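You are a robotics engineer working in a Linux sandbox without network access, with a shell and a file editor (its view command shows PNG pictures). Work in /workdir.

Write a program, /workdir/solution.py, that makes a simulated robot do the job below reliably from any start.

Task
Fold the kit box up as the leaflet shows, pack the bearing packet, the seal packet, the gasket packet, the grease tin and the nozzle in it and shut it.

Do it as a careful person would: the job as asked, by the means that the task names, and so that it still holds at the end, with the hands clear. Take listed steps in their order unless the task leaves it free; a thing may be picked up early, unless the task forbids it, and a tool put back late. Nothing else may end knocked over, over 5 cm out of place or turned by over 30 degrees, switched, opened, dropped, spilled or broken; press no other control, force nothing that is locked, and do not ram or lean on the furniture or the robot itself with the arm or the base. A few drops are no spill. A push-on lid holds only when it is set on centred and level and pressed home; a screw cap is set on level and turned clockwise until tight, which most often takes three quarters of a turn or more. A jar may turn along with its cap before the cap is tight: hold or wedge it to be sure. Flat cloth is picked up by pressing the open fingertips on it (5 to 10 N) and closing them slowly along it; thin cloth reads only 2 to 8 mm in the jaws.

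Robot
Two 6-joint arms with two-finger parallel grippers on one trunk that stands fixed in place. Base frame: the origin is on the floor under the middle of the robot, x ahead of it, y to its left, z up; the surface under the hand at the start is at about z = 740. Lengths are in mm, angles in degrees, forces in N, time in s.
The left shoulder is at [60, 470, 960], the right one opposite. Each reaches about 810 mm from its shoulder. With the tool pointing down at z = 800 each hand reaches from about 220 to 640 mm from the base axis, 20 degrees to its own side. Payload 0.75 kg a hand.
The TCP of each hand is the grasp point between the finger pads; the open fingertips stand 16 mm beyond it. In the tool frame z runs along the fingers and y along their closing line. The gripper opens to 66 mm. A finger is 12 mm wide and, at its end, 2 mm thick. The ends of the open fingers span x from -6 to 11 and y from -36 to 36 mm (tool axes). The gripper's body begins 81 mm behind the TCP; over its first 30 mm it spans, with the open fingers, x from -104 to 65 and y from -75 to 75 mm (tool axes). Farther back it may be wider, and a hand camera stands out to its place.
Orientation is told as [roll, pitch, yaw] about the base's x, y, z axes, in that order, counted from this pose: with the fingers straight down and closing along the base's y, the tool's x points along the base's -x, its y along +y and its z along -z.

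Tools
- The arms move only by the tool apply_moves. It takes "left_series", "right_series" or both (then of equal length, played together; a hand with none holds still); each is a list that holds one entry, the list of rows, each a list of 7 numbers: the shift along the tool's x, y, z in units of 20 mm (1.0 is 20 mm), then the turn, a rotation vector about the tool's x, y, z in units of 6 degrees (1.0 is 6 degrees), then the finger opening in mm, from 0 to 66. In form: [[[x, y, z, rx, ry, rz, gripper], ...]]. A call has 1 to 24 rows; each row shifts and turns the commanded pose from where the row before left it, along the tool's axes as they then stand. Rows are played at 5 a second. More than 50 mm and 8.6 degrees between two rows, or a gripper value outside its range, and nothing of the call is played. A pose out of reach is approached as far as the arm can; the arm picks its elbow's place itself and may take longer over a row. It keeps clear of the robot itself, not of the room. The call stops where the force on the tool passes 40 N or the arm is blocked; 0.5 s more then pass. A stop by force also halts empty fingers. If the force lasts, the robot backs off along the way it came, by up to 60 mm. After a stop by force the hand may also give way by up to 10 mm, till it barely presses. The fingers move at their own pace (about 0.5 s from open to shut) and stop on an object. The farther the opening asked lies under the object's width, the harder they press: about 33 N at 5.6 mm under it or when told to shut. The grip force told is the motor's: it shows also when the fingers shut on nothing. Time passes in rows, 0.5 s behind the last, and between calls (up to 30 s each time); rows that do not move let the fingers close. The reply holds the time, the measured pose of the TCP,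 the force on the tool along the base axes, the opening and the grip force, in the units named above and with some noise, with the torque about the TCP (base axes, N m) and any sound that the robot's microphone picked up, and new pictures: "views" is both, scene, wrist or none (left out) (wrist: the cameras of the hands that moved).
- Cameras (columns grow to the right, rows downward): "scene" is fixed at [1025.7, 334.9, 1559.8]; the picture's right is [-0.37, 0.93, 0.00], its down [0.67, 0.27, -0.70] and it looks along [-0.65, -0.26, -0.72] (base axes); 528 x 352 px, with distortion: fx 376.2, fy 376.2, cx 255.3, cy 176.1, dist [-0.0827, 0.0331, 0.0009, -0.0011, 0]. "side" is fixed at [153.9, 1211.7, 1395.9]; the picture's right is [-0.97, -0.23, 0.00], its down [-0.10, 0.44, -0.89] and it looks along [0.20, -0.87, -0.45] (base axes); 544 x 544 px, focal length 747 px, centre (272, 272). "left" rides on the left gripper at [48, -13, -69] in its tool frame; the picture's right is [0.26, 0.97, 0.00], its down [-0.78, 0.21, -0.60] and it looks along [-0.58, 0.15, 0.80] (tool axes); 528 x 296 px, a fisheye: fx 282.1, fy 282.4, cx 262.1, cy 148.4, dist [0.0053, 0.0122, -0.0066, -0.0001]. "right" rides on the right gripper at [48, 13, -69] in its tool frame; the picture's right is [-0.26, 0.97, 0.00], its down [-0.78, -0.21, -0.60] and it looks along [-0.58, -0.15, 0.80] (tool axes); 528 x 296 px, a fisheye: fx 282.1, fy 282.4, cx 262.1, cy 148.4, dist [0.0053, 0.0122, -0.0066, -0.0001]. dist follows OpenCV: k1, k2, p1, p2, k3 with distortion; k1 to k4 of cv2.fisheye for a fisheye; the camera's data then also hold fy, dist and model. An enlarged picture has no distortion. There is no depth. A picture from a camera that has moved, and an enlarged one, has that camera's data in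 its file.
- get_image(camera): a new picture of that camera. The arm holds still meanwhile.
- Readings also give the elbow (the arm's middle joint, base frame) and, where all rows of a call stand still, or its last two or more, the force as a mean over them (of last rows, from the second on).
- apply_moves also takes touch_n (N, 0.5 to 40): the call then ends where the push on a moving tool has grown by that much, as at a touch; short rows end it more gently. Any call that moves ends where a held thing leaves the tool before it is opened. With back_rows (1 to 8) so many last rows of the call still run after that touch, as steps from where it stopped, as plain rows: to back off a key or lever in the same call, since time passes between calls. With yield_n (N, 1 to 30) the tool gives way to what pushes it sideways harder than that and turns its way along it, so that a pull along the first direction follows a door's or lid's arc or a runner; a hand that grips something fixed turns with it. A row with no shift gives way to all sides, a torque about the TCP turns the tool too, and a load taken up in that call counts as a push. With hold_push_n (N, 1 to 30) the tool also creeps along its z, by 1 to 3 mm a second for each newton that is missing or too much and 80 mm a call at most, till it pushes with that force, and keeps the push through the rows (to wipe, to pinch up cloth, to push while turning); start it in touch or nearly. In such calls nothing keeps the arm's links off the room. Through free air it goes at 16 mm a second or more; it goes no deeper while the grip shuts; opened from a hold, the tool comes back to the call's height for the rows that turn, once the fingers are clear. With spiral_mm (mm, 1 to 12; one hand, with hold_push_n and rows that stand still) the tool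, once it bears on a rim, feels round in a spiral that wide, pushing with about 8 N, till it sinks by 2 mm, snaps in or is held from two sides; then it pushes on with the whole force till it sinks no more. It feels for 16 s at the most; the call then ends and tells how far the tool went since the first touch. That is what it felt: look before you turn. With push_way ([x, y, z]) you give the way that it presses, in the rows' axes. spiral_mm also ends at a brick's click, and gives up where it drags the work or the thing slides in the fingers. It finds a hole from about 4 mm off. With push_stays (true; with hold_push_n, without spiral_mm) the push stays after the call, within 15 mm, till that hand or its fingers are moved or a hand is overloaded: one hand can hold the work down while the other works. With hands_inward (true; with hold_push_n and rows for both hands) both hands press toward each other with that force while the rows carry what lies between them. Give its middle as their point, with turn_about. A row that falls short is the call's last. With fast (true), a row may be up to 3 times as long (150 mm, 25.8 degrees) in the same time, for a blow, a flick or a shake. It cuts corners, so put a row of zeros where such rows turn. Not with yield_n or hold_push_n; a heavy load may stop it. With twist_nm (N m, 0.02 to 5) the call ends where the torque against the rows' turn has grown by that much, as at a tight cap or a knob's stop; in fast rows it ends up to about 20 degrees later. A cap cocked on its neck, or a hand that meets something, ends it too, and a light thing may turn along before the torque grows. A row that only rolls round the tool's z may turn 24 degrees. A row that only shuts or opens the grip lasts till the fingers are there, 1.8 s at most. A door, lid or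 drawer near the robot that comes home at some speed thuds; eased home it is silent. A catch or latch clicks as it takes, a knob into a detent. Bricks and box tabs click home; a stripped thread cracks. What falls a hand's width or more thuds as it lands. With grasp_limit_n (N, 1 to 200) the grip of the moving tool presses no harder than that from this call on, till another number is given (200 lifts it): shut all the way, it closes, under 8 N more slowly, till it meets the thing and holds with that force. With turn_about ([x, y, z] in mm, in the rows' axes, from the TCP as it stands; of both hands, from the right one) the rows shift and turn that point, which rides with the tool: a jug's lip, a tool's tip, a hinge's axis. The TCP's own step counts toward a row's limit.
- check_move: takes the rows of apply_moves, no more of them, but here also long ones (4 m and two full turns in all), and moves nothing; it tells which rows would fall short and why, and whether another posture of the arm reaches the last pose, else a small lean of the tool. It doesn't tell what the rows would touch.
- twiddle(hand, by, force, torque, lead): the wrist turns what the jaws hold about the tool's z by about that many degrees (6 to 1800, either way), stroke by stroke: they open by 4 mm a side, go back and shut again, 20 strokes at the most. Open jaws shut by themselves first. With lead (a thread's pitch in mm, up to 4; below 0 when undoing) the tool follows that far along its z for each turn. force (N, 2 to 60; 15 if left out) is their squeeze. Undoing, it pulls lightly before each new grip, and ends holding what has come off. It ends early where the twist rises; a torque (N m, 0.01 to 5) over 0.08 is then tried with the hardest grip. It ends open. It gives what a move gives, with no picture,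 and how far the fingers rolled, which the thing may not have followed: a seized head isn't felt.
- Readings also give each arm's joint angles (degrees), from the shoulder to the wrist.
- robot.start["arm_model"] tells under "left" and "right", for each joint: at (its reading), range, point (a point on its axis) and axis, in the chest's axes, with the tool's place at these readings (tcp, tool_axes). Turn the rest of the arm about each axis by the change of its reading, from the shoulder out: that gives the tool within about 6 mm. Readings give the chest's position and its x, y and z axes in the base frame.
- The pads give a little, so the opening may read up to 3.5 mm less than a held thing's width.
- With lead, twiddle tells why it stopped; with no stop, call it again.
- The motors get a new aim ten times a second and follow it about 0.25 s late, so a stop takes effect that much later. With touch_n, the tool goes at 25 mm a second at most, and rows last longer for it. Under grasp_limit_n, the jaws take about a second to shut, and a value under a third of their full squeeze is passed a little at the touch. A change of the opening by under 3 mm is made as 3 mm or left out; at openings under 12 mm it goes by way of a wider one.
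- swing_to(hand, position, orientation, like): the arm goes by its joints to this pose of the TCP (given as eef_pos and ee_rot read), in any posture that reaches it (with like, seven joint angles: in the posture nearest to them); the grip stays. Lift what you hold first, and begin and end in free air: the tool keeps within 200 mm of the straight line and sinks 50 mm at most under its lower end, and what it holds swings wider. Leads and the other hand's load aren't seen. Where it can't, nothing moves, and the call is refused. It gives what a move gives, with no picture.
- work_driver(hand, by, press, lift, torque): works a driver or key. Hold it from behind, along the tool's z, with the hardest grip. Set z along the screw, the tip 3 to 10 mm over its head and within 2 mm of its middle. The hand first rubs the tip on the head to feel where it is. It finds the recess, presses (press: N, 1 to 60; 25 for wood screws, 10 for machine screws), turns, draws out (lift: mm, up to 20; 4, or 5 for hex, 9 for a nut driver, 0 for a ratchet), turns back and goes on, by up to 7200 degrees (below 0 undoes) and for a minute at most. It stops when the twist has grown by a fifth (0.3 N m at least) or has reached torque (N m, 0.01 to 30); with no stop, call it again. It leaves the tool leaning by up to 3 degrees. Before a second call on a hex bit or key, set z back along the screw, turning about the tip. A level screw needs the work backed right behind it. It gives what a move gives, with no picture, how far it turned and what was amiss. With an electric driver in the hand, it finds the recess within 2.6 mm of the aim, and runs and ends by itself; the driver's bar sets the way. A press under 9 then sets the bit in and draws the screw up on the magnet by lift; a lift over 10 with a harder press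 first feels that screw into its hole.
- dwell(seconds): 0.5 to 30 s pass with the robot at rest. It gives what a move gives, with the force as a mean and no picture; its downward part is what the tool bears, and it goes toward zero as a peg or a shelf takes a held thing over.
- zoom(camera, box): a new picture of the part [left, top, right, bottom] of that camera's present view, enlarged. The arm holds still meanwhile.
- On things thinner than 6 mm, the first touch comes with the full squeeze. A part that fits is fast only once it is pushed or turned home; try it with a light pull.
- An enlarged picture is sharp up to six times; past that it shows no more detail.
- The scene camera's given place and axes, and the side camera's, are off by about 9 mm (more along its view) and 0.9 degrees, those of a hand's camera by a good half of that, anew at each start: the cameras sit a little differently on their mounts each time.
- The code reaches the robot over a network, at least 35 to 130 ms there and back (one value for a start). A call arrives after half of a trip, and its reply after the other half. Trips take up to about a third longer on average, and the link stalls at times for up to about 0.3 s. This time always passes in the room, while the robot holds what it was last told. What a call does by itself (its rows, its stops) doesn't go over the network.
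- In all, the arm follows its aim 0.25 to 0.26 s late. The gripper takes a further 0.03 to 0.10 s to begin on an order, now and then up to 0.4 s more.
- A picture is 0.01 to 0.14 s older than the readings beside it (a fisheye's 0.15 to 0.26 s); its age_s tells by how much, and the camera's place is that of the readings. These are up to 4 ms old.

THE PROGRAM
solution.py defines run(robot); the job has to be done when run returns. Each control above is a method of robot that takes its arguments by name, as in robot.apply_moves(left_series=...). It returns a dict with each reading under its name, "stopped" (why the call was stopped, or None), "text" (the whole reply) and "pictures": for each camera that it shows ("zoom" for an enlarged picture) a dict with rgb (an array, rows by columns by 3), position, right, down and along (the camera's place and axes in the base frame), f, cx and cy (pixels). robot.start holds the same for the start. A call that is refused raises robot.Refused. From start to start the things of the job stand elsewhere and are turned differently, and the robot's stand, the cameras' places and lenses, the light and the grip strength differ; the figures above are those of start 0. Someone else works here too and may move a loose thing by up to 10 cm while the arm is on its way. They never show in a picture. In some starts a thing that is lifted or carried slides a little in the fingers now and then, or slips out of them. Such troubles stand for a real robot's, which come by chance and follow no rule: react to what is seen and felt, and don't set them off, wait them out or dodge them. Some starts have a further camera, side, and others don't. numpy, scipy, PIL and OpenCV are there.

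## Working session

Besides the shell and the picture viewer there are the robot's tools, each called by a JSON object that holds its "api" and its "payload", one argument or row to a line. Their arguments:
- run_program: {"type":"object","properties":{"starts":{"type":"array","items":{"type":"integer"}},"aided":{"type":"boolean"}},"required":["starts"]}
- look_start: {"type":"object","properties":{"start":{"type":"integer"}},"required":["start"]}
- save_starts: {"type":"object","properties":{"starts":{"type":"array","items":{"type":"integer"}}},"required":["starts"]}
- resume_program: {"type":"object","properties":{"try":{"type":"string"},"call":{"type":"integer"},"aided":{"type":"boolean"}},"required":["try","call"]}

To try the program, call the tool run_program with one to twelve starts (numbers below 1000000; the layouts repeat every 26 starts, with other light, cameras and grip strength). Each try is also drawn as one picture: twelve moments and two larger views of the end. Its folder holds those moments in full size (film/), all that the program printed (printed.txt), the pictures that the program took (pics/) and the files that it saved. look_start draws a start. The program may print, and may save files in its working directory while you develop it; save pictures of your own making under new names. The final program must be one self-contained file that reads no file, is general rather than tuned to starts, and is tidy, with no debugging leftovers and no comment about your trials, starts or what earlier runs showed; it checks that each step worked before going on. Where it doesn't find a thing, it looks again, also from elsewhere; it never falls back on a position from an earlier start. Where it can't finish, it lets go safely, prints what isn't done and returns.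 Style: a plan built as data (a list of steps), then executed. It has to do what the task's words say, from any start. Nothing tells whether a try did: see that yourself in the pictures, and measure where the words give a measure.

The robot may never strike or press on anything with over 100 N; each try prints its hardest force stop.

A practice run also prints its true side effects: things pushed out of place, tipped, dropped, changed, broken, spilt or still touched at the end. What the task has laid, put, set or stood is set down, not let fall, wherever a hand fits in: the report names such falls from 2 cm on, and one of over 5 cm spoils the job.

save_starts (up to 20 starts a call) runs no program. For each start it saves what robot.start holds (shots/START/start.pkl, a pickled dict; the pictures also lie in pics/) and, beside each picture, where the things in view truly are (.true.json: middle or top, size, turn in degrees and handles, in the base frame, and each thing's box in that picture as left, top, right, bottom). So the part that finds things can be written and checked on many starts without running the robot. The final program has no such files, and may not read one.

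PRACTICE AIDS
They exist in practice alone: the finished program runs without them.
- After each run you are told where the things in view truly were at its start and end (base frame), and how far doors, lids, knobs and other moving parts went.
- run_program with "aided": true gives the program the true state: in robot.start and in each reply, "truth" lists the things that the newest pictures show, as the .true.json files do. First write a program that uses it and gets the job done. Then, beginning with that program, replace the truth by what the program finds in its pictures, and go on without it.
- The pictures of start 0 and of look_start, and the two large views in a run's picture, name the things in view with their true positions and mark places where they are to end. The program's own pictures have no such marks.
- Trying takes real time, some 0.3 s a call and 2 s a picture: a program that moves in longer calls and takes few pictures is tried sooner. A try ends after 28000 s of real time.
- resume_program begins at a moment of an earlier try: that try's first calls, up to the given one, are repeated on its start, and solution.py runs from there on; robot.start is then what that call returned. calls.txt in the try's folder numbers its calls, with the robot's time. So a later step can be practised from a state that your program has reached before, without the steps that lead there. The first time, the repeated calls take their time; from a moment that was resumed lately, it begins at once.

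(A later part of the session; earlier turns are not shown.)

{"api": "run_program", "payload": {
  "starts": [11,18,19,14,6,8,16,20,21,22,23,25],
  "aided": true
}}

```text
start 11: the program ran to its end; ended at 2466 s after 1142 calls; force stops 1, the hardest at 48 N; side effects: kit box back is still touched; kit box right side is still touched; picture: runs/070_start11/film.png
truly, at the start (base frame, mm): kit box middle [427.0, 133.0, 741.0], turned -164.0 degrees; bearing packet middle [450.0, 354.0, 754.0], turned 106.0 degrees; kit box inside top [428.0, 132.0, 743.0], turned -164.0 degrees; seal packet middle [593.0, 314.0, 753.0], turned -76.0 degrees; gasket packet middle [666.0, 351.0, 749.0], turned 122.0 degrees; grease tin middle [291.0, -223.0, 751.0], turned 92.0 degrees; nozzle middle [391.0, -281.0, 755.0], turned -132.0 degrees; kit box right back ear middle [350.0, 3.0, 741.0], turned to 0.0 degrees (shut 90.0, open 0.0); kit box right lid wing middle [388.0, -94.0, 741.0], turned to 0.0 degrees (shut 90.0, open 0.0); kit box wall top middle [391.0, 261.0, 741.0], turned to -0.0 degrees (shut 90.0, open 0.0); kit box inner wall middle [384.0, 286.0, 741.0], turned to 0.0 degrees (shut 90.0, open 0.0); kit box front wall middle [398.0, 235.0, 741.0], turned to -0.0 degrees (shut 90.0, open 0.0); kit box back wall middle [456.0, 32.0, 741.0], turned to -0.0 degrees (shut 90.0, open 0.0); kit box left front ear middle [504.0, 267.0, 741.0], turned to -0.0 degrees (shut 90.0, open 0.0); kit box lid middle [483.0, -64.0, 741.0], turned to 0.0 degrees (shut 90.0, open 0.0); kit box right side middle [321.0, 103.0, 741.0], turned to 0.0 degrees (shut 90.0, open 0.0)
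truly, at the end (base frame, mm): kit box middle [291.0, 41.0, 750.0], turned 156.0 degrees; bearing packet middle [225.0, 19.0, 752.0], turned -141.0 degrees; kit box inside top [290.0, 40.0, 752.0], turned 156.0 degrees; seal packet middle [287.0, 18.0, 764.0], turned -129.0 degrees; gasket packet middle [335.0, -1.0, 771.0], turned 64.0 degrees; grease tin middle [259.0, -11.0, 756.0], turned 85.0 degrees; nozzle middle [292.0, -27.0, 767.0], turned -98.0 degrees; kit box wall top middle [311.0, 115.0, 805.0], turned to 58.8 degrees (shut 90.0, open 0.0); kit box right front ear middle [265.0, 136.0, 769.0], turned to 89.6 degrees (shut 90.0, open 0.0); kit box front wall middle [318.0, 117.0, 780.0], turned to 88.8 degrees (shut 90.0, open 0.0); kit box inner wall middle [312.0, 106.0, 784.0], turned to 105.9 degrees (shut 90.0, open 0.0); kit box lid flap middle [310.0, 101.0, 782.0], turned to 101.6 degrees (shut 90.0, open 0.0); kit box left front ear middle [368.0, 91.0, 791.0], turned to 89.5 degrees (shut 90.0, open 0.0); kit box right side middle [208.0, 76.0, 757.0], turned to 90.3 degrees (shut 90.0, open 0.0); kit box right lid wing middle [209.0, 70.0, 762.0], turned to 87.8 degrees (shut 90.0, open 0.0); kit box left back ear middle [309.0, -55.0, 779.0], turned to 89.4 degrees (shut 90.0, open 0.0)
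truly, parts that move: kit box right back ear turns from 90 (shut) to 0 (open) degrees: 0 at the start, -19 to 166.1 on the way, 89.4 at the end; kit box right lid wing turns from 90 (shut) to 0 (open) degrees: 0 at the start, 0 to 160.6 on the way, 87.8 at the end; kit box wall top turns from 90 (shut) to 0 (open) degrees: -0 at the start, -0.3 to 86.7 on the way, 58.8 at the end; kit box inner wall turns from 90 (shut) to 0 (open) degrees: 0 at the start, -0.2 to 154.5 on the way, 105.9 at the end; kit box front wall turns from 90 (shut) to 0 (open) degrees: -0 at the start, -3.1 to 91.3 on the way, 88.8 at the end; kit box back wall turns from 90 (shut) to 0 (open) degrees: -0 at the start, -0.6 to 87.4 on the way, 87.3 at the end; kit box left front ear turns from 90 (shut) to 0 (open) degrees: -0 at the start, -8.3 to 164.9 on the way, 89.5 at the end; kit box lid turns from 90 (shut) to 0 (open) degrees: 0 at the start, -1.1 to 95.1 on the way, 93.3 at the end
shut the lid: the box can't be made out
shut the lid: the box can't be made out
shut the lid: the box can't be made out
shut the lid: the box can't be made out
Not done: shut the lid; take the hands clear

start 18: the program ran to its end; ended at 2593 s after 1196 calls; force stops 1, the hardest at 50 N; side effects: none; picture: runs/070_start18/film.png
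truly, at the start (base frame, mm): kit box middle [389.0, 74.0, 741.0], turned 175.0 degrees; bearing packet middle [493.0, 339.0, 754.0], turned -15.0 degrees; kit box inside top [388.0, 72.0, 743.0], turned 175.0 degrees; seal packet middle [358.0, 287.0, 753.0], turned 75.0 degrees; gasket packet middle [349.0, 404.0, 749.0], turned -130.0 degrees; grease tin middle [542.0, -396.0, 751.0], turned -6.0 degrees; nozzle middle [398.0, -307.0, 755.0], turned -160.0 degrees; kit box wall top middle [400.0, 205.0, 741.0], turned to -0.0 degrees (shut 90.0, open 0.0); kit box front wall middle [398.0, 179.0, 741.0], turned to -0.0 degrees (shut 90.0, open 0.0); kit box inner wall middle [402.0, 232.0, 741.0], turned to 0.0 degrees (shut 90.0, open 0.0); kit box right front ear middle [288.0, 190.0, 741.0], turned to -0.0 degrees (shut 90.0, open 0.0); kit box left front ear middle [507.0, 171.0, 741.0], turned to -0.0 degrees (shut 90.0, open 0.0); kit box right side middle [279.0, 83.0, 741.0], turned to 0.0 degrees (shut 90.0, open 0.0); kit box right lid wing middle [271.0, -125.0, 741.0], turned to 0.0 degrees (shut 90.0, open 0.0); kit box right back ear middle [270.0, -21.0, 741.0], turned to 0.0 degrees (shut 90.0, open 0.0); kit box left side middle [498.0, 64.0, 741.0], turned to 0.0 degrees (shut 90.0, open 0.0)
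truly, at the end (base frame, mm): kit box middle [292.0, 43.0, 741.0], turned 161.0 degrees; bearing packet middle [233.0, 16.0, 757.0], turned 39.0 degrees; kit box inside top [291.0, 41.0, 743.0], turned 161.0 degrees; seal packet middle [299.0, 15.0, 756.0], turned 138.0 degrees; gasket packet middle [345.0, 5.0, 752.0], turned -112.0 degrees; grease tin middle [268.0, -13.0, 754.0], turned 15.0 degrees; nozzle middle [310.0, -27.0, 758.0], turned -142.0 degrees; kit box right front ear middle [263.0, 136.0, 765.0], turned to 89.5 degrees (shut 90.0, open 0.0); kit box wall top middle [317.0, 118.0, 790.0], turned to 65.9 degrees (shut 90.0, open 0.0); kit box front wall middle [318.0, 121.0, 765.0], turned to 88.7 degrees (shut 90.0, open 0.0); kit box inner wall middle [314.0, 109.0, 769.0], turned to 100.0 degrees (shut 90.0, open 0.0); kit box lid flap middle [313.0, 105.0, 768.0], turned to 100.6 degrees (shut 90.0, open 0.0); kit box left front ear middle [372.0, 99.0, 765.0], turned to 89.5 degrees (shut 90.0, open 0.0); kit box right side middle [210.0, 71.0, 765.0], turned to 89.4 degrees (shut 90.0, open 0.0); kit box right lid wing middle [212.0, 65.0, 770.0], turned to 87.7 degrees (shut 90.0, open 0.0); kit box lid middle [290.0, 36.0, 788.0], turned to 93.3 degrees (shut 90.0, open 0.0)
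truly, parts that move: kit box wall top turns from 90 (shut) to 0 (open) degrees: -0 at the start, -0.3 to 85.9 on the way, 65.9 at the end; kit box front wall turns from 90 (shut) to 0 (open) degrees: -0 at the start, -1.8 to 91.7 on the way, 88.7 at the end; kit box inner wall turns from 90 (shut) to 0 (open) degrees: 0 at the start, -0.1 to 154.5 on the way, 100 at the end; kit box right front ear turns from 90 (shut) to 0 (open) degrees: -0 at the start, -15.4 to 168.2 on the way, 89.5 at the end; kit box left front ear turns from 90 (shut) to 0 (open) degrees: -0 at the start, -6.6 to 172 on the way, 89.5 at the end; kit box right side turns from 90 (shut) to 0 (open) degrees: 0 at the start, -0.1 to 143.6 on the way, 89.4 at the end; kit box right lid wing turns from 90 (shut) to 0 (open) degrees: 0 at the start, 0 to 156.1 on the way, 87.7 at the end; kit box right back ear turns from 90 (shut) to 0 (open) degrees: 0 at the start, -15.7 to 167.7 on the way, 89.4 at the end
The box is folded, packed and shut.

start 19: the program ran to its end; ended at 2476 s after 1175 calls; force stops 2, the hardest at 45 N; side effects: none; picture: runs/070_start19/film.png
truly, at the start (base frame, mm): kit box middle [414.0, 96.0, 741.0], turned -166.0 degrees; bearing packet middle [558.0, 330.0, 754.0], turned -121.0 degrees; kit box inside top [414.0, 94.0, 743.0], turned -166.0 degrees; seal packet middle [331.0, 320.0, 753.0], turned 53.0 degrees; gasket packet middle [493.0, 421.0, 749.0], turned -85.0 degrees; grease tin middle [322.0, -245.0, 751.0], turned -128.0 degrees; nozzle middle [578.0, -301.0, 755.0], turned -150.0 degrees; kit box right back ear middle [333.0, -33.0, 741.0], turned to 0.0 degrees (shut 90.0, open 0.0); kit box right lid wing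 middle [368.0, -131.0, 741.0], turned to 0.0 degrees (shut 90.0, open 0.0); kit box back wall middle [440.0, -6.0, 741.0], turned to -0.0 degrees (shut 90.0, open 0.0); kit box lid middle [465.0, -103.0, 741.0], turned to 0.0 degrees (shut 90.0, open 0.0); kit box right side middle [307.0, 69.0, 741.0], turned to 0.0 degrees (shut 90.0, open 0.0); kit box lid flap middle [488.0, -196.0, 741.0], turned to 0.0 degrees (shut 90.0, open 0.0); kit box left back ear middle [546.0, 21.0, 741.0], turned to 0.0 degrees (shut 90.0, open 0.0); kit box left lid wing middle [562.0, -82.0, 741.0], turned to 0.0 degrees (shut 90.0, open 0.0); kit box inner wall middle [375.0, 250.0, 741.0], turned to 0.0 degrees (shut 90.0, open 0.0)
truly, at the end (base frame, mm): kit box middle [404.0, -1.0, 741.0], turned 178.0 degrees; bearing packet middle [360.0, 18.0, 757.0], turned -92.0 degrees; kit box inside top [404.0, -2.0, 743.0], turned 178.0 degrees; seal packet middle [411.0, 23.0, 756.0], turned 89.0 degrees; gasket packet middle [452.0, 16.0, 752.0], turned -93.0 degrees; grease tin middle [374.0, -27.0, 754.0], turned -94.0 degrees; kit box right front ear middle [349.0, 80.0, 765.0], turned to 89.6 degrees (shut 90.0, open 0.0); kit box wall top middle [407.0, 78.0, 789.0], turned to 85.5 degrees (shut 90.0, open 0.0); kit box right back ear middle [341.0, -77.0, 765.0], turned to 89.4 degrees (shut 90.0, open 0.0); kit box back wall middle [401.0, -83.0, 765.0], turned to 87.4 degrees (shut 90.0, open 0.0); kit box front wall middle [407.0, 81.0, 765.0], turned to 89.4 degrees (shut 90.0, open 0.0); kit box inner wall middle [407.0, 74.0, 766.0], turned to 93.6 degrees (shut 90.0, open 0.0); kit box lid flap middle [407.0, 70.0, 763.0], turned to 84.9 degrees (shut 90.0, open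 0.0); kit box left back ear middle [461.0, -81.0, 765.0], turned to 89.4 degrees (shut 90.0, open 0.0); kit box left front ear middle [464.0, 76.0, 765.0], turned to 89.6 degrees (shut 90.0, open 0.0); kit box right side middle [317.0, 2.0, 765.0], turned to 89.7 degrees (shut 90.0, open 0.0)
truly, parts that move: kit box right back ear turns from 90 (shut) to 0 (open) degrees: 0 at the start, -18.8 to 165.2 on the way, 89.4 at the end; kit box right lid wing turns from 90 (shut) to 0 (open) degrees: 0 at the start, 0 to 154.9 on the way, 87.8 at the end; kit box back wall turns from 90 (shut) to 0 (open) degrees: -0 at the start, -1.5 to 87.4 on the way, 87.4 at the end; kit box lid turns from 90 (shut) to 0 (open) degrees: 0 at the start, -0.6 to 95.1 on the way, 94.8 at the end; kit box right side turns from 90 (shut) to 0 (open) degrees: 0 at the start, -0.1 to 144.5 on the way, 89.7 at the end; kit box lid flap turns from 90 (shut) to 0 (open) degrees: 0 at the start, 0 to 134.2 on the way, 84.9 at the end; kit box left back ear turns from 90 (shut) to 0 (open) degrees: 0 at the start, -6.5 to 168.5 on the way, 89.4 at the end; kit box left lid wing turns from 90 (shut) to 0 (open) degrees: 0 at the start, 0 to 156.1 on the way, 87.8 at the end
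The box is folded, packed and shut.

start 14: the program ran to its end; ended at 2296 s after 1062 calls; force stops 1, the hardest at 47 N; side effects: none; picture: runs/070_start14/film.png
truly, at the start (base frame, mm): kit box middle [458.0, 108.0, 741.0], turned 151.0 degrees; bearing packet middle [498.0, 407.0, 754.0], turned -85.0 degrees; kit box inside top [457.0, 106.0, 743.0], turned 151.0 degrees; seal packet middle [609.0, 315.0, 753.0], turned 156.0 degrees; gasket packet middle [393.0, 468.0, 749.0], turned 32.0 degrees; grease tin middle [378.0, -279.0, 751.0], turned -105.0 degrees; nozzle middle [496.0, -278.0, 755.0], turned 97.0 degrees; kit box lid middle [357.0, -71.0, 741.0], turned to 0.0 degrees (shut 90.0, open 0.0); kit box lid flap middle [311.0, -154.0, 741.0], turned to 0.0 degrees (shut 90.0, open 0.0); kit box right lid wing middle [269.0, -25.0, 741.0], turned to 0.0 degrees (shut 90.0, open 0.0); kit box left lid wing middle [443.0, -123.0, 741.0], turned to 0.0 degrees (shut 90.0, open 0.0); kit box back wall middle [406.0, 16.0, 741.0], turned to -0.0 degrees (shut 90.0, open 0.0); kit box right back ear middle [311.0, 70.0, 741.0], turned to 0.0 degrees (shut 90.0, open 0.0); kit box left back ear middle [503.0, -37.0, 741.0], turned to 0.0 degrees (shut 90.0, open 0.0); kit box right front ear middle [415.0, 255.0, 741.0], turned to -0.0 degrees (shut 90.0, open 0.0); kit box right side middle [362.0, 162.0, 741.0], turned to 0.0 degrees (shut 90.0, open 0.0)
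truly, at the end (base frame, mm): kit box middle [392.0, -5.0, 741.0], turned 177.0 degrees; bearing packet middle [350.0, 13.0, 757.0], turned -93.0 degrees; kit box inside top [392.0, -7.0, 743.0], turned 177.0 degrees; seal packet middle [403.0, 18.0, 756.0], turned 177.0 degrees; gasket packet middle [450.0, 8.0, 752.0], turned 85.0 degrees; grease tin middle [359.0, -42.0, 754.0], turned -55.0 degrees; nozzle middle [419.0, -43.0, 758.0], turned 143.0 degrees; kit box right back ear middle [328.0, -80.0, 765.0], turned to 89.4 degrees (shut 90.0, open 0.0); kit box right front ear middle [339.0, 76.0, 765.0], turned to 89.6 degrees (shut 90.0, open 0.0); kit box back wall middle [388.0, -88.0, 765.0], turned to 87.3 degrees (shut 90.0, open 0.0); kit box wall top middle [397.0, 73.0, 789.0], turned to 83.5 degrees (shut 90.0, open 0.0); kit box front wall middle [397.0, 76.0, 765.0], turned to 89.4 degrees (shut 90.0, open 0.0); kit box inner wall middle [397.0, 69.0, 766.0], turned to 95.5 degrees (shut 90.0, open 0.0); kit box lid flap middle [396.0, 65.0, 768.0], turned to 86.3 degrees (shut 90.0, open 0.0); kit box left back ear middle [448.0, -87.0, 765.0], turned to 89.4 degrees (shut 90.0, open 0.0); kit box left front ear middle [454.0, 70.0, 765.0], turned to 89.6 degrees (shut 90.0, open 0.0)
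truly, parts that move: kit box lid turns from 90 (shut) to 0 (open) degrees: 0 at the start, -0.6 to 95.1 on the way, 93.4 at the end; kit box lid flap turns from 90 (shut) to 0 (open) degrees: 0 at the start, 0 to 141.3 on the way, 86.3 at the end; kit box right lid wing turns from 90 (shut) to 0 (open) degrees: 0 at the start, 0 to 158.8 on the way, 88.1 at the end; kit box left lid wing turns from 90 (shut) to 0 (open) degrees: 0 at the start, 0 to 155.3 on the way, 87.7 at the end; kit box back wall turns from 90 (shut) to 0 (open) degrees: -0 at the start, -1.7 to 87.5 on the way, 87.3 at the end; kit box right back ear turns from 90 (shut) to 0 (open) degrees: 0 at the start, -20.5 to 167.3 on the way, 89.4 at the end; kit box left back ear turns from 90 (shut) to 0 (open) degrees: 0 at the start, -8.8 to 170.5 on the way, 89.4 at the end; kit box right front ear turns from 90 (shut) to 0 (open) degrees: -0 at the start, -20.2 to 164.8 on the way, 89.6 at the end
The box is folded, packed and shut.

start 6: the program ran to its end; ended at 2773 s after 1252 calls; force stops 3, the hardest at 49 N; side effects: none; picture: runs/070_start6/film.png
truly, at the start (base frame, mm): kit box middle [417.0, 29.0, 741.0], turned -178.0 degrees; bearing packet middle [303.0, 379.0, 754.0], turned 88.0 degrees; kit box inside top [417.0, 27.0, 743.0], turned -178.0 degrees; seal packet middle [483.0, 292.0, 753.0], turned -178.0 degrees; gasket packet middle [298.0, 456.0, 749.0], turned -98.0 degrees; grease tin middle [280.0, -314.0, 751.0], turned 73.0 degrees; nozzle middle [444.0, -349.0, 755.0], turned 8.0 degrees; kit box inner wall middle [412.0, 187.0, 741.0], turned to 0.0 degrees (shut 90.0, open 0.0); kit box wall top middle [413.0, 161.0, 741.0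], turned to -0.0 degrees (shut 90.0, open 0.0); kit box front wall middle [414.0, 134.0, 741.0], turned to -0.0 degrees (shut 90.0, open 0.0); kit box right front ear middle [304.0, 133.0, 741.0], turned to -0.0 degrees (shut 90.0, open 0.0); kit box right back ear middle [310.0, -79.0, 741.0], turned to 0.0 degrees (shut 90.0, open 0.0); kit box left front ear middle [524.0, 139.0, 741.0], turned to -0.0 degrees (shut 90.0, open 0.0); kit box right side middle [307.0, 25.0, 741.0], turned to 0.0 degrees (shut 90.0, open 0.0); kit box right lid wing middle [323.0, -183.0, 741.0], turned to 0.0 degrees (shut 90.0, open 0.0); kit box back wall middle [420.0, -77.0, 741.0], turned to -0.0 degrees (shut 90.0, open 0.0)
truly, at the end (base frame, mm): kit box middle [395.0, -61.0, 741.0], turned 179.0 degrees; bearing packet middle [342.0, -51.0, 757.0], turned -149.0 degrees; kit box inside top [395.0, -62.0, 743.0], turned 179.0 degrees; seal packet middle [398.0, -83.0, 756.0], turned -166.0 degrees; gasket packet middle [450.0, -89.0, 752.0], turned -110.0 degrees; grease tin middle [358.0, -93.0, 754.0], turned 91.0 degrees; nozzle middle [413.0, -121.0, 758.0], turned 68.0 degrees; kit box lid flap middle [391.0, -222.0, 907.0], turned to 80.8 degrees (shut 90.0, open 0.0); kit box right lid wing middle [306.0, -195.0, 835.0], turned to 79.5 degrees (shut 90.0, open 0.0); kit box lid middle [391.0, -213.0, 826.0], turned to 55.0 degrees (shut 90.0, open 0.0); kit box left lid wing middle [473.0, -199.0, 835.0], turned to 90.9 degrees (shut 90.0, open 0.0); kit box right back ear middle [327.0, -139.0, 770.0], turned to 86.6 degrees (shut 90.0, open 0.0); kit box back wall middle [392.0, -165.0, 748.0], turned to 15.5 degrees (shut 90.0, open 0.0); kit box left back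 ear middle [458.0, -141.0, 770.0], turned to 89.0 degrees (shut 90.0, open 0.0); kit box right side middle [303.0, -59.0, 765.0], turned to 76.9 degrees (shut 90.0, open 0.0); kit box wall top middle [398.0, 68.0, 756.0], turned to 43.7 degrees (shut 90.0, open 0.0)
truly, parts that move: kit box inner wall turns from 90 (shut) to 0 (open) degrees: 0 at the start, 0 to 154.5 on the way, 69.6 at the end; kit box wall top turns from 90 (shut) to 0 (open) degrees: -0 at the start, -0.2 to 86.9 on the way, 43.7 at the end; kit box front wall turns from 90 (shut) to 0 (open) degrees: -0 at the start, -1.9 to 91 on the way, 14.4 at the end; kit box right front ear turns from 90 (shut) to 0 (open) degrees: -0 at the start, -21.1 to 168.2 on the way, 83.4 at the end; kit box right back ear turns from 90 (shut) to 0 (open) degrees: 0 at the start, -21.5 to 164.3 on the way, 86.6 at the end; kit box left front ear turns from 90 (shut) to 0 (open) degrees: -0 at the start, -6.5 to 167.5 on the way, 82.9 at the end; kit box right side turns from 90 (shut) to 0 (open) degrees: 0 at the start, 0 to 145.5 on the way, 76.9 at the end; kit box right lid wing turns from 90 (shut) to 0 (open) degrees: 0 at the start, -0.1 to 158.7 on the way, 79.5 at the end
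shut the lid: stopped in row 6 (right hand): the force on the tool passed its limit at 43 N (the readings are from after the stop); the commanded pose is now the measured one
shut the lid: the box can't be made out
shut the lid: the box can't be made out
shut the lid: the box can't be made out
Not done: shut the lid; take the hands clear

start 8: the program ran to its end; ended at 2262 s after 1033 calls; force stops 1, the hardest at 53 N; side effects: none; picture: runs/070_start8/film.png
truly, at the start (base frame, mm): kit box middle [424.0, 88.0, 741.0], turned -172.0 degrees; bearing packet middle [319.0, 383.0, 754.0], turned -29.0 degrees; kit box inside top [424.0, 87.0, 743.0], turned -172.0 degrees; seal packet middle [433.0, 351.0, 753.0], turned 106.0 degrees; gasket packet middle [527.0, 358.0, 749.0], turned 113.0 degrees; grease tin middle [358.0, -279.0, 751.0], turned 91.0 degrees; nozzle middle [441.0, -342.0, 755.0], turned -123.0 degrees; kit box right back ear middle [330.0, -31.0, 741.0], turned to 0.0 degrees (shut 90.0, open 0.0); kit box right lid wing middle [354.0, -132.0, 741.0], turned to 0.0 degrees (shut 90.0, open 0.0); kit box wall top middle [405.0, 219.0, 741.0], turned to -0.0 degrees (shut 90.0, open 0.0); kit box inner wall middle [401.0, 245.0, 741.0], turned to 0.0 degrees (shut 90.0, open 0.0); kit box front wall middle [409.0, 192.0, 741.0], turned to -0.0 degrees (shut 90.0, open 0.0); kit box right front ear middle [299.0, 179.0, 741.0], turned to -0.0 degrees (shut 90.0, open 0.0); kit box right side middle [315.0, 73.0, 741.0], turned to 0.0 degrees (shut 90.0, open 0.0); kit box back wall middle [439.0, -16.0, 741.0], turned to -0.0 degrees (shut 90.0, open 0.0); kit box lid middle [453.0, -115.0, 741.0], turned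 to 0.0 degrees (shut 90.0, open 0.0)
truly, at the end (base frame, mm): kit box middle [392.0, -1.0, 741.0], turned 178.0 degrees; bearing packet middle [346.0, 17.0, 757.0], turned -2.0 degrees; kit box inside top [392.0, -3.0, 743.0], turned 178.0 degrees; seal packet middle [400.0, 22.0, 756.0], turned 89.0 degrees; gasket packet middle [449.0, 17.0, 752.0], turned 88.0 degrees; grease tin middle [355.0, -39.0, 754.0], turned 144.0 degrees; nozzle middle [419.0, -39.0, 758.0], turned -60.0 degrees; kit box right back ear middle [330.0, -78.0, 765.0], turned to 89.4 degrees (shut 90.0, open 0.0); kit box right front ear middle [337.0, 79.0, 765.0], turned to 89.6 degrees (shut 90.0, open 0.0); kit box back wall middle [390.0, -84.0, 765.0], turned to 87.3 degrees (shut 90.0, open 0.0); kit box wall top middle [395.0, 77.0, 789.0], turned to 85.2 degrees (shut 90.0, open 0.0); kit box front wall middle [395.0, 81.0, 765.0], turned to 89.4 degrees (shut 90.0, open 0.0); kit box inner wall middle [395.0, 74.0, 766.0], turned to 93.9 degrees (shut 90.0, open 0.0); kit box lid flap middle [395.0, 69.0, 768.0], turned to 86.5 degrees (shut 90.0, open 0.0); kit box left back ear middle [450.0, -81.0, 765.0], turned to 89.4 degrees (shut 90.0, open 0.0); kit box left front ear middle [452.0, 75.0, 765.0], turned to 89.6 degrees (shut 90.0, open 0.0)
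truly, parts that move: kit box right back ear turns from 90 (shut) to 0 (open) degrees: 0 at the start, -22.4 to 165.9 on the way, 89.4 at the end; kit box right lid wing turns from 90 (shut) to 0 (open) degrees: 0 at the start, 0 to 158.9 on the way, 87.8 at the end; kit box wall top turns from 90 (shut) to 0 (open) degrees: -0 at the start, -0.2 to 86.5 on the way, 85.2 at the end; kit box inner wall turns from 90 (shut) to 0 (open) degrees: 0 at the start, 0 to 154.4 on the way, 93.9 at the end; kit box front wall turns from 90 (shut) to 0 (open) degrees: -0 at the start, -3.6 to 92.8 on the way, 89.4 at the end; kit box right front ear turns from 90 (shut) to 0 (open) degrees: -0 at the start, -22 to 169.8 on the way, 89.6 at the end; kit box right side turns from 90 (shut) to 0 (open) degrees: 0 at the start, 0 to 145.8 on the way, 89.7 at the end; kit box back wall turns from 90 (shut) to 0 (open) degrees: -0 at the start, -0.1 to 87.5 on the way, 87.3 at the end
The box is folded, packed and shut.

start 16: the program ran to its end; ended at 2285 s after 1093 calls; force stops 1, the hardest at 56 N; side effects: none; picture: runs/070_start16/film.png
truly, at the start (base frame, mm): kit box middle [444.0, 106.0, 741.0], turned 168.0 degrees; bearing packet middle [448.0, 350.0, 754.0], turned -176.0 degrees; kit box inside top [444.0, 104.0, 743.0], turned 168.0 degrees; seal packet middle [533.0, 371.0, 753.0], turned 99.0 degrees; gasket packet middle [637.0, 247.0, 749.0], turned 86.0 degrees; grease tin middle [495.0, -290.0, 751.0], turned 5.0 degrees; nozzle middle [573.0, -237.0, 755.0], turned -132.0 degrees; kit box inner wall middle [476.0, 261.0, 741.0], turned to 0.0 degrees (shut 90.0, open 0.0); kit box wall top middle [471.0, 235.0, 741.0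], turned to -0.0 degrees (shut 90.0, open 0.0); kit box front wall middle [466.0, 209.0, 741.0], turned to -0.0 degrees (shut 90.0, open 0.0); kit box right front ear middle [358.0, 233.0, 741.0], turned to -0.0 degrees (shut 90.0, open 0.0); kit box right lid wing middle [304.0, -78.0, 741.0], turned to 0.0 degrees (shut 90.0, open 0.0); kit box lid middle [403.0, -95.0, 741.0], turned to -0.0 degrees (shut 90.0, open 0.0); kit box left front ear middle [574.0, 189.0, 741.0], turned to -0.0 degrees (shut 90.0, open 0.0); kit box lid flap middle [384.0, -189.0, 741.0], turned to 0.0 degrees (shut 90.0, open 0.0); kit box right back ear middle [316.0, 25.0, 741.0], turned to 0.0 degrees (shut 90.0, open 0.0)
truly, at the end (base frame, mm): kit box middle [391.0, -6.0, 741.0], turned 179.0 degrees; bearing packet middle [351.0, 9.0, 757.0], turned 180.0 degrees; kit box inside top [391.0, -8.0, 743.0], turned 179.0 degrees; seal packet middle [394.0, 15.0, 756.0], turned 92.0 degrees; gasket packet middle [445.0, 8.0, 752.0], turned 87.0 degrees; grease tin middle [357.0, -39.0, 754.0], turned 78.0 degrees; kit box right back ear middle [330.0, -84.0, 765.0], turned to 89.4 degrees (shut 90.0, open 0.0); kit box back wall middle [390.0, -89.0, 765.0], turned to 87.4 degrees (shut 90.0, open 0.0); kit box right front ear middle [334.0, 73.0, 765.0], turned to 89.6 degrees (shut 90.0, open 0.0); kit box wall top middle [392.0, 72.0, 789.0], turned to 87.2 degrees (shut 90.0, open 0.0); kit box front wall middle [392.0, 76.0, 765.0], turned to 89.4 degrees (shut 90.0, open 0.0); kit box inner wall middle [392.0, 69.0, 766.0], turned to 91.9 degrees (shut 90.0, open 0.0); kit box lid flap middle [392.0, 64.0, 766.0], turned to 85.9 degrees (shut 90.0, open 0.0); kit box left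 front ear middle [449.0, 72.0, 765.0], turned to 89.6 degrees (shut 90.0, open 0.0); kit box right lid wing middle [308.0, -10.0, 769.0], turned to 87.7 degrees (shut 90.0, open 0.0); kit box lid middle [391.0, -13.0, 787.0], turned to 93.7 degrees (shut 90.0, open 0.0)
truly, parts that move: kit box inner wall turns from 90 (shut) to 0 (open) degrees: 0 at the start, 0 to 154.5 on the way, 91.9 at the end; kit box wall top turns from 90 (shut) to 0 (open) degrees: -0 at the start, -0.3 to 88.4 on the way, 87.2 at the end; kit box front wall turns from 90 (shut) to 0 (open) degrees: -0 at the start, -1.9 to 91.6 on the way, 89.4 at the end; kit box right front ear turns from 90 (shut) to 0 (open) degrees: -0 at the start, -18.8 to 166.4 on the way, 89.6 at the end; kit box right lid wing turns from 90 (shut) to 0 (open) degrees: 0 at the start, -7.6 to 155.6 on the way, 87.7 at the end; kit box lid turns from 90 (shut) to 0 (open) degrees: -0 at the start, -0.5 to 95.1 on the way, 93.7 at the end; kit box left front ear turns from 90 (shut) to 0 (open) degrees: -0 at the start, -9.7 to 166.4 on the way, 89.6 at the end; kit box lid flap turns from 90 (shut) to 0 (open) degrees: 0 at the start, 0 to 140.9 on the way, 85.9 at the end
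The box is folded, packed and shut.

start 20: the program ran to its end; ended at 2671 s after 1179 calls; force stops 1, the hardest at 42 N; side effects: none; picture: runs/070_start20/film.png
truly, at the start (base frame, mm): kit box middle [389.0, 91.0, 741.0], turned -170.0 degrees; bearing packet middle [332.0, 443.0, 754.0], turned -170.0 degrees; kit box inside top [389.0, 89.0, 743.0], turned -170.0 degrees; seal packet middle [441.0, 527.0, 753.0], turned 83.0 degrees; gasket packet middle [515.0, 318.0, 749.0], turned -88.0 degrees; grease tin middle [500.0, -297.0, 751.0], turned 159.0 degrees; nozzle middle [331.0, -239.0, 755.0], turned -1.0 degrees; kit box inner wall middle [360.0, 247.0, 741.0], turned to 0.0 degrees (shut 90.0, open 0.0); kit box wall top middle [365.0, 221.0, 741.0], turned to -0.0 degrees (shut 90.0, open 0.0); kit box right back ear middle [300.0, -32.0, 741.0], turned to 0.0 degrees (shut 90.0, open 0.0); kit box front wall middle [370.0, 194.0, 741.0], turned to -0.0 degrees (shut 90.0, open 0.0); kit box right side middle [281.0, 71.0, 741.0], turned to 0.0 degrees (shut 90.0, open 0.0); kit box right front ear middle [261.0, 176.0, 741.0], turned to -0.0 degrees (shut 90.0, open 0.0); kit box right lid wing middle [328.0, -132.0, 741.0], turned to 0.0 degrees (shut 90.0, open 0.0); kit box back wall middle [408.0, -13.0, 741.0], turned to -0.0 degrees (shut 90.0, open 0.0); kit box left front ear middle [478.0, 216.0, 741.0], turned to -0.0 degrees (shut 90.0, open 0.0)
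truly, at the end (base frame, mm): kit box middle [402.0, 45.0, 741.0], turned 178.0 degrees; bearing packet middle [347.0, 20.0, 757.0], turned -152.0 degrees; kit box inside top [402.0, 44.0, 743.0], turned 178.0 degrees; seal packet middle [417.0, 4.0, 756.0], turned 93.0 degrees; gasket packet middle [459.0, -1.0, 752.0], turned -96.0 degrees; grease tin middle [377.0, -14.0, 754.0], turned -145.0 degrees; nozzle middle [413.0, -34.0, 765.0], turned 44.0 degrees; kit box wall top middle [406.0, 172.0, 762.0], turned to 48.8 degrees (shut 90.0, open 0.0); kit box inner wall middle [405.0, 153.0, 777.0], turned to 79.8 degrees (shut 90.0, open 0.0); kit box right front ear middle [345.0, 126.0, 767.0], turned to 88.0 degrees (shut 90.0, open 0.0); kit box front wall middle [405.0, 149.0, 750.0], turned to 22.0 degrees (shut 90.0, open 0.0); kit box lid middle [399.0, -57.0, 853.0], turned to 47.7 degrees (shut 90.0, open 0.0); kit box right lid wing middle [317.0, -36.0, 854.0], turned to 87.9 degrees (shut 90.0, open 0.0); kit box left front ear middle [466.0, 123.0, 769.0], turned to 88.2 degrees (shut 90.0, open 0.0); kit box lid flap middle [399.0, -29.0, 936.0], turned to 62.3 degrees (shut 90.0, open 0.0); kit box right side middle [314.0, 48.0, 765.0], turned to 85.8 degrees (shut 90.0, open 0.0)
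truly, parts that move: kit box inner wall turns from 90 (shut) to 0 (open) degrees: 0 at the start, 0 to 154.5 on the way, 79.8 at the end; kit box wall top turns from 90 (shut) to 0 (open) degrees: -0 at the start, -0.1 to 85.7 on the way, 48.8 at the end; kit box right back ear turns from 90 (shut) to 0 (open) degrees: 0 at the start, -26.1 to 166.5 on the way, 86.2 at the end; kit box front wall turns from 90 (shut) to 0 (open) degrees: -0 at the start, -4.4 to 91.8 on the way, 22 at the end; kit box right side turns from 90 (shut) to 0 (open) degrees: 0 at the start, 0 to 147.5 on the way, 85.8 at the end; kit box right front ear turns from 90 (shut) to 0 (open) degrees: -0 at the start, -25.7 to 167.5 on the way, 88 at the end; kit box right lid wing turns from 90 (shut) to 0 (open) degrees: 0 at the start, 0 to 159.9 on the way, 87.9 at the end; kit box back wall turns from 90 (shut) to 0 (open) degrees: -0 at the start, -0.5 to 61.6 on the way, 49.8 at the end
pack the bearing packet: the bearing packet has slipped from the fingers
shut the lid: the box has slid
shut the lid: the box can't be made out
shut the lid: the box can't be made out
shut the lid: the box can't be made out
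Not done: shut the lid; take the hands clear

start 21: the program ran to its end; ended at 2467 s after 1106 calls; force stops 3, the hardest at 49 N; side effects: none; picture: runs/070_start21/film.png
truly, at the start (base frame, mm): kit box middle [406.0, 25.0, 741.0], turned 143.0 degrees; bearing packet middle [356.0, 310.0, 754.0], turned -100.0 degrees; kit box inside top [405.0, 24.0, 743.0], turned 143.0 degrees; seal packet middle [592.0, 371.0, 753.0], turned 72.0 degrees; gasket packet middle [528.0, 269.0, 749.0], turned 14.0 degrees; grease tin middle [344.0, -320.0, 751.0], turned 123.0 degrees; nozzle middle [483.0, -403.0, 755.0], turned -178.0 degrees; kit box right front ear middle [383.0, 177.0, 741.0], turned to -0.0 degrees (shut 90.0, open 0.0); kit box inner wall middle [502.0, 151.0, 741.0], turned to 0.0 degrees (shut 90.0, open 0.0); kit box wall top middle [486.0, 130.0, 741.0], turned to -0.0 degrees (shut 90.0, open 0.0); kit box front wall middle [470.0, 109.0, 741.0], turned to -0.0 degrees (shut 90.0, open 0.0); kit box right side middle [318.0, 92.0, 741.0], turned to 0.0 degrees (shut 90.0, open 0.0); kit box lid middle [281.0, -138.0, 741.0], turned to -0.0 degrees (shut 90.0, open 0.0); kit box back wall middle [342.0, -59.0, 741.0], turned to -0.0 degrees (shut 90.0, open 0.0); kit box right lid wing middle [200.0, -80.0, 741.0], turned to 0.0 degrees (shut 90.0, open 0.0); kit box right back ear middle [255.0, 8.0, 741.0], turned to 0.0 degrees (shut 90.0, open 0.0)
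truly, at the end (base frame, mm): kit box middle [405.0, 4.0, 741.0], turned 178.0 degrees; bearing packet middle [356.0, -4.0, 757.0], turned -96.0 degrees; kit box inside top [404.0, 2.0, 743.0], turned 178.0 degrees; seal packet middle [419.0, -4.0, 756.0], turned 109.0 degrees; gasket packet middle [471.0, -17.0, 752.0], turned -92.0 degrees; grease tin middle [408.0, -64.0, 764.0], turned 179.0 degrees; nozzle middle [435.0, -38.0, 758.0], turned -82.0 degrees; kit box right lid wing middle [307.0, -64.0, 849.0], turned to 44.9 degrees (shut 90.0, open 0.0); kit box lid middle [401.0, -80.0, 851.0], turned to 57.6 degrees (shut 90.0, open 0.0); kit box wall top middle [410.0, 133.0, 756.0], turned to 46.2 degrees (shut 90.0, open 0.0); kit box inner wall middle [409.0, 117.0, 774.0], turned to 77.9 degrees (shut 90.0, open 0.0); kit box right front ear middle [342.0, 87.0, 773.0], turned to 84.6 degrees (shut 90.0, open 0.0); kit box right back ear middle [333.0, -73.0, 772.0], turned to 87.4 degrees (shut 90.0, open 0.0); kit box front wall middle [409.0, 109.0, 747.0], turned to 14.1 degrees (shut 90.0, open 0.0); kit box back wall middle [401.0, -92.0, 760.0], turned to 52.1 degrees (shut 90.0, open 0.0); kit box lid flap middle [403.0, -36.0, 927.0], turned to 58.2 degrees (shut 90.0, open 0.0)
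truly, parts that move: kit box right front ear turns from 90 (shut) to 0 (open) degrees: -0 at the start, -24.2 to 165.2 on the way, 84.6 at the end; kit box inner wall turns from 90 (shut) to 0 (open) degrees: 0 at the start, 0 to 154.4 on the way, 77.9 at the end; kit box wall top turns from 90 (shut) to 0 (open) degrees: -0 at the start, -0.3 to 86.1 on the way, 46.2 at the end; kit box front wall turns from 90 (shut) to 0 (open) degrees: -0 at the start, -3.2 to 93.1 on the way, 14.1 at the end; kit box right side turns from 90 (shut) to 0 (open) degrees: 0 at the start, 0 to 146.8 on the way, 72.9 at the end; kit box lid turns from 90 (shut) to 0 (open) degrees: -0 at the start, -0.6 to 95.1 on the way, 57.6 at the end; kit box back wall turns from 90 (shut) to 0 (open) degrees: -0 at the start, -2.3 to 52.1 on the way, 52.1 at the end; kit box right lid wing turns from 90 (shut) to 0 (open) degrees: 0 at the start, 0 to 162 on the way, 44.9 at the end
shut the lid: the flap doesn't go in
shut the lid: the box can't be made out
shut the lid: the box can't be made out
shut the lid: the box can't be made out
Not done: shut the lid; take the hands clear

start 22: the program ran to its end; ended at 2137 s after 998 calls; force stops 1, the hardest at 41 N; side effects: none; picture: runs/070_start22/film.png
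truly, at the start (base frame, mm): kit box middle [448.0, 67.0, 741.0], turned -169.0 degrees; bearing packet middle [353.0, 448.0, 754.0], turned 58.0 degrees; kit box inside top [449.0, 65.0, 743.0], turned -169.0 degrees; seal packet middle [424.0, 388.0, 753.0], turned -174.0 degrees; gasket packet middle [325.0, 352.0, 749.0], turned 92.0 degrees; grease tin middle [377.0, -294.0, 751.0], turned 174.0 degrees; nozzle middle [483.0, -348.0, 755.0], turned -120.0 degrees; kit box inner wall middle [417.0, 222.0, 741.0], turned to 0.0 degrees (shut 90.0, open 0.0); kit box wall top middle [423.0, 196.0, 741.0], turned to -0.0 degrees (shut 90.0, open 0.0); kit box right back ear middle [361.0, -58.0, 741.0], turned to 0.0 degrees (shut 90.0, open 0.0); kit box right side middle [340.0, 45.0, 741.0], turned to 0.0 degrees (shut 90.0, open 0.0); kit box right front ear middle [320.0, 151.0, 741.0], turned to -0.0 degrees (shut 90.0, open 0.0); kit box front wall middle [428.0, 170.0, 741.0], turned to -0.0 degrees (shut 90.0, open 0.0); kit box right lid wing middle [391.0, -157.0, 741.0], turned to 0.0 degrees (shut 90.0, open 0.0); kit box back wall middle [469.0, -37.0, 741.0], turned to -0.0 degrees (shut 90.0, open 0.0); kit box left front ear middle [535.0, 193.0, 741.0], turned to -0.0 degrees (shut 90.0, open 0.0)
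truly, at the end (base frame, mm): kit box middle [290.0, 51.0, 741.0], turned 159.0 degrees; bearing packet middle [253.0, 51.0, 757.0], turned 78.0 degrees; kit box inside top [290.0, 49.0, 743.0], turned 159.0 degrees; seal packet middle [295.0, 22.0, 756.0], turned 167.0 degrees; gasket packet middle [331.0, -19.0, 752.0], turned 70.0 degrees; grease tin middle [248.0, 6.0, 754.0], turned -158.0 degrees; nozzle middle [288.0, -16.0, 758.0], turned -56.0 degrees; kit box right front ear middle [265.0, 145.0, 765.0], turned to 89.5 degrees (shut 90.0, open 0.0); kit box wall top middle [319.0, 125.0, 790.0], turned to 67.4 degrees (shut 90.0, open 0.0); kit box front wall middle [320.0, 128.0, 765.0], turned to 88.9 degrees (shut 90.0, open 0.0); kit box inner wall middle [316.0, 118.0, 769.0], turned to 101.3 degrees (shut 90.0, open 0.0); kit box lid flap middle [314.0, 113.0, 768.0], turned to 97.4 degrees (shut 90.0, open 0.0); kit box right side middle [210.0, 82.0, 765.0], turned to 89.6 degrees (shut 90.0, open 0.0); kit box right lid wing middle [212.0, 77.0, 770.0], turned to 87.7 degrees (shut 90.0, open 0.0); kit box lid middle [288.0, 44.0, 788.0], turned to 93.1 degrees (shut 90.0, open 0.0); kit box left back ear middle [319.0, -44.0, 765.0], turned to 89.4 degrees (shut 90.0, open 0.0)
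truly, parts that move: kit box inner wall turns from 90 (shut) to 0 (open) degrees: 0 at the start, 0 to 154.5 on the way, 101.3 at the end; kit box wall top turns from 90 (shut) to 0 (open) degrees: -0 at the start, -0.3 to 87.2 on the way, 67.4 at the end; kit box right back ear turns from 90 (shut) to 0 (open) degrees: 0 at the start, -25.3 to 163.8 on the way, 89.4 at the end; kit box right side turns from 90 (shut) to 0 (open) degrees: 0 at the start, 0 to 146.9 on the way, 89.6 at the end; kit box right front ear turns from 90 (shut) to 0 (open) degrees: -0 at the start, -24.8 to 165.1 on the way, 89.5 at the end; kit box front wall turns from 90 (shut) to 0 (open) degrees: -0 at the start, -3.3 to 91.4 on the way, 88.9 at the end; kit box right lid wing turns from 90 (shut) to 0 (open) degrees: 0 at the start, 0 to 155.8 on the way, 87.7 at the end; kit box back wall turns from 90 (shut) to 0 (open) degrees: -0 at the start, -1.7 to 88.6 on the way, 87.3 at the end
The box is folded, packed and shut.

start 23: the program ran to its end; ended at 2317 s after 1097 calls; force stops 1, the hardest at 40 N; side effects: none; picture: runs/070_start23/film.png
truly, at the start (base frame, mm): kit box middle [425.0, 76.0, 741.0], turned -177.0 degrees; bearing packet middle [579.0, 450.0, 754.0], turned 116.0 degrees; kit box inside top [425.0, 74.0, 743.0], turned -177.0 degrees; seal packet middle [313.0, 428.0, 753.0], turned 69.0 degrees; gasket packet middle [511.0, 373.0, 749.0], turned -63.0 degrees; grease tin middle [365.0, -310.0, 751.0], turned 154.0 degrees; nozzle middle [512.0, -375.0, 755.0], turned -13.0 degrees; kit box right back ear middle [321.0, -34.0, 741.0], turned to 0.0 degrees (shut 90.0, open 0.0); kit box back wall middle [431.0,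 -29.0, 741.0], turned to -0.0 degrees (shut 90.0, open 0.0); kit box right lid wing middle [336.0, -137.0, 741.0], turned to 0.0 degrees (shut 90.0, open 0.0); kit box lid middle [436.0, -129.0, 741.0], turned to 0.0 degrees (shut 90.0, open 0.0); kit box right side middle [315.0, 70.0, 741.0], turned to 0.0 degrees (shut 90.0, open 0.0); kit box inner wall middle [417.0, 234.0, 741.0], turned to 0.0 degrees (shut 90.0, open 0.0); kit box left back ear middle [540.0, -23.0, 741.0], turned to 0.0 degrees (shut 90.0, open 0.0); kit box lid flap middle [441.0, -225.0, 741.0], turned to 0.0 degrees (shut 90.0, open 0.0); kit box wall top middle [419.0, 208.0, 741.0], turned to -0.0 degrees (shut 90.0, open 0.0)
truly, at the end (base frame, mm): kit box middle [396.0, 4.0, 741.0], turned 179.0 degrees; bearing packet middle [348.0, 21.0, 757.0], turned 89.0 degrees; kit box inside top [396.0, 2.0, 743.0], turned 179.0 degrees; seal packet middle [400.0, 24.0, 756.0], turned 90.0 degrees; gasket packet middle [451.0, 16.0, 752.0], turned -92.0 degrees; grease tin middle [361.0, -32.0, 754.0], turned -152.0 degrees; nozzle middle [426.0, -39.0, 758.0], turned 66.0 degrees; kit box right front ear middle [339.0, 83.0, 765.0], turned to 89.6 degrees (shut 90.0, open 0.0); kit box right back ear middle [334.0, -74.0, 765.0], turned to 89.4 degrees (shut 90.0, open 0.0); kit box wall top middle [397.0, 83.0, 789.0], turned to 86.0 degrees (shut 90.0, open 0.0); kit box back wall middle [394.0, -79.0, 765.0], turned to 87.3 degrees (shut 90.0, open 0.0); kit box front wall middle [397.0, 86.0, 765.0], turned to 89.4 degrees (shut 90.0, open 0.0); kit box inner wall middle [397.0, 79.0, 766.0], turned to 93.1 degrees (shut 90.0, open 0.0); kit box lid flap middle [397.0, 74.0, 769.0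], turned to 86.7 degrees (shut 90.0, open 0.0); kit box left back ear middle [455.0, -75.0, 765.0], turned to 89.4 degrees (shut 90.0, open 0.0); kit box left front ear middle [454.0, 81.0, 765.0], turned to 89.6 degrees (shut 90.0, open 0.0)
truly, parts that move: kit box right back ear turns from 90 (shut) to 0 (open) degrees: 0 at the start, -23.3 to 167 on the way, 89.4 at the end; kit box back wall turns from 90 (shut) to 0 (open) degrees: -0 at the start, -1.6 to 87.5 on the way, 87.3 at the end; kit box right lid wing turns from 90 (shut) to 0 (open) degrees: 0 at the start, 0 to 161.1 on the way, 88.5 at the end; kit box lid turns from 90 (shut) to 0 (open) degrees: 0 at the start, -1.2 to 95.1 on the way, 92.9 at the end; kit box right side turns from 90 (shut) to 0 (open) degrees: 0 at the start, 0 to 146.3 on the way, 89.7 at the end; kit box inner wall turns from 90 (shut) to 0 (open) degrees: 0 at the start, 0 to 154.4 on the way, 93.1 at the end; kit box left back ear turns from 90 (shut) to 0 (open) degrees: 0 at the start, -8.4 to 171.4 on the way, 89.4 at the end; kit box lid flap turns from 90 (shut) to 0 (open) degrees: 0 at the start, 0 to 143 on the way, 86.7 at the end
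pack the bearing packet: the bearing packet isn't between the fingers
The box is folded, packed and shut.

start 25: the program ran to its end; ended at 2260 s after 1023 calls; force stops 2, the hardest at 49 N; side effects: kit box on the floor; kit rings on the floor; picture: runs/070_start25/film.png
truly, at the start (base frame, mm): kit box middle [468.0, -27.0, 741.0], turned -168.0 degrees; bearing packet middle [588.0, 370.0, 754.0], turned -141.0 degrees; kit box inside top [468.0, -28.0, 743.0], turned -168.0 degrees; seal packet middle [657.0, 276.0, 753.0], turned 48.0 degrees; gasket packet middle [475.0, 310.0, 749.0], turned 113.0 degrees; grease tin middle [488.0, -467.0, 751.0], turned -60.0 degrees; nozzle middle [305.0, -510.0, 755.0], turned 40.0 degrees; kit box inner wall middle [435.0, 129.0, 741.0], turned to 0.0 degrees (shut 90.0, open 0.0); kit box wall top middle [440.0, 103.0, 741.0], turned to -0.0 degrees (shut 90.0, open 0.0); kit box front wall middle [446.0, 76.0, 741.0], turned to -0.0 degrees (shut 90.0, open 0.0); kit box right front ear middle [338.0, 56.0, 741.0], turned to -0.0 degrees (shut 90.0, open 0.0); kit box right back ear middle [381.0, -152.0, 741.0], turned to 0.0 degrees (shut 90.0, open 0.0); kit box right side middle [360.0, -49.0, 741.0], turned to 0.0 degrees (shut 90.0, open 0.0); kit box left front ear middle [553.0, 101.0, 741.0], turned to -0.0 degrees (shut 90.0, open 0.0); kit box right lid wing middle [412.0, -251.0, 741.0], turned to 0.0 degrees (shut 90.0, open 0.0); kit box back wall middle [489.0, -130.0, 741.0], turned to -0.0 degrees (shut 90.0, open 0.0)
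truly, at the end (base frame, mm): kit box middle [211.0, -149.0, 42.0], turned 71.0 degrees; bearing packet middle [257.0, -147.0, 35.0], turned 106.0 degrees; seal packet middle [227.0, -186.0, 43.0], turned -76.0 degrees; gasket packet middle [413.0, -102.0, 9.0], turned 37.0 degrees; grease tin middle [255.0, -101.0, 42.0], turned -78.0 degrees; nozzle middle [253.0, -211.0, 29.0], turned 120.0 degrees
truly, parts that move: kit box inner wall turns from 90 (shut) to 0 (open) degrees: 0 at the start, 0 to 154.5 on the way, 96.2 at the end; kit box wall top turns from 90 (shut) to 0 (open) degrees: -0 at the start, -0.2 to 88.8 on the way, 82.8 at the end; kit box front wall turns from 90 (shut) to 0 (open) degrees: -0 at the start, -2.8 to 90.9 on the way, 89.4 at the end; kit box right front ear turns from 90 (shut) to 0 (open) degrees: -0 at the start, -23.7 to 166.9 on the way, 89.6 at the end; kit box right back ear turns from 90 (shut) to 0 (open) degrees: 0 at the start, -24 to 168.5 on the way, 89.4 at the end; kit box right side turns from 90 (shut) to 0 (open) degrees: 0 at the start, 0 to 146.3 on the way, 89.7 at the end; kit box left front ear turns from 90 (shut) to 0 (open) degrees: -0 at the start, -9.6 to 166.9 on the way, 89.6 at the end; kit box right lid wing turns from 90 (shut) to 0 (open) degrees: 0 at the start, 0 to 168.8 on the way, 90.5 at the end
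shut the lid: the box can't be made out
shut the lid: the box can't be made out
shut the lid: the box can't be made out
shut the lid: the box can't be made out
Not done: shut the lid; take the hands clear
```

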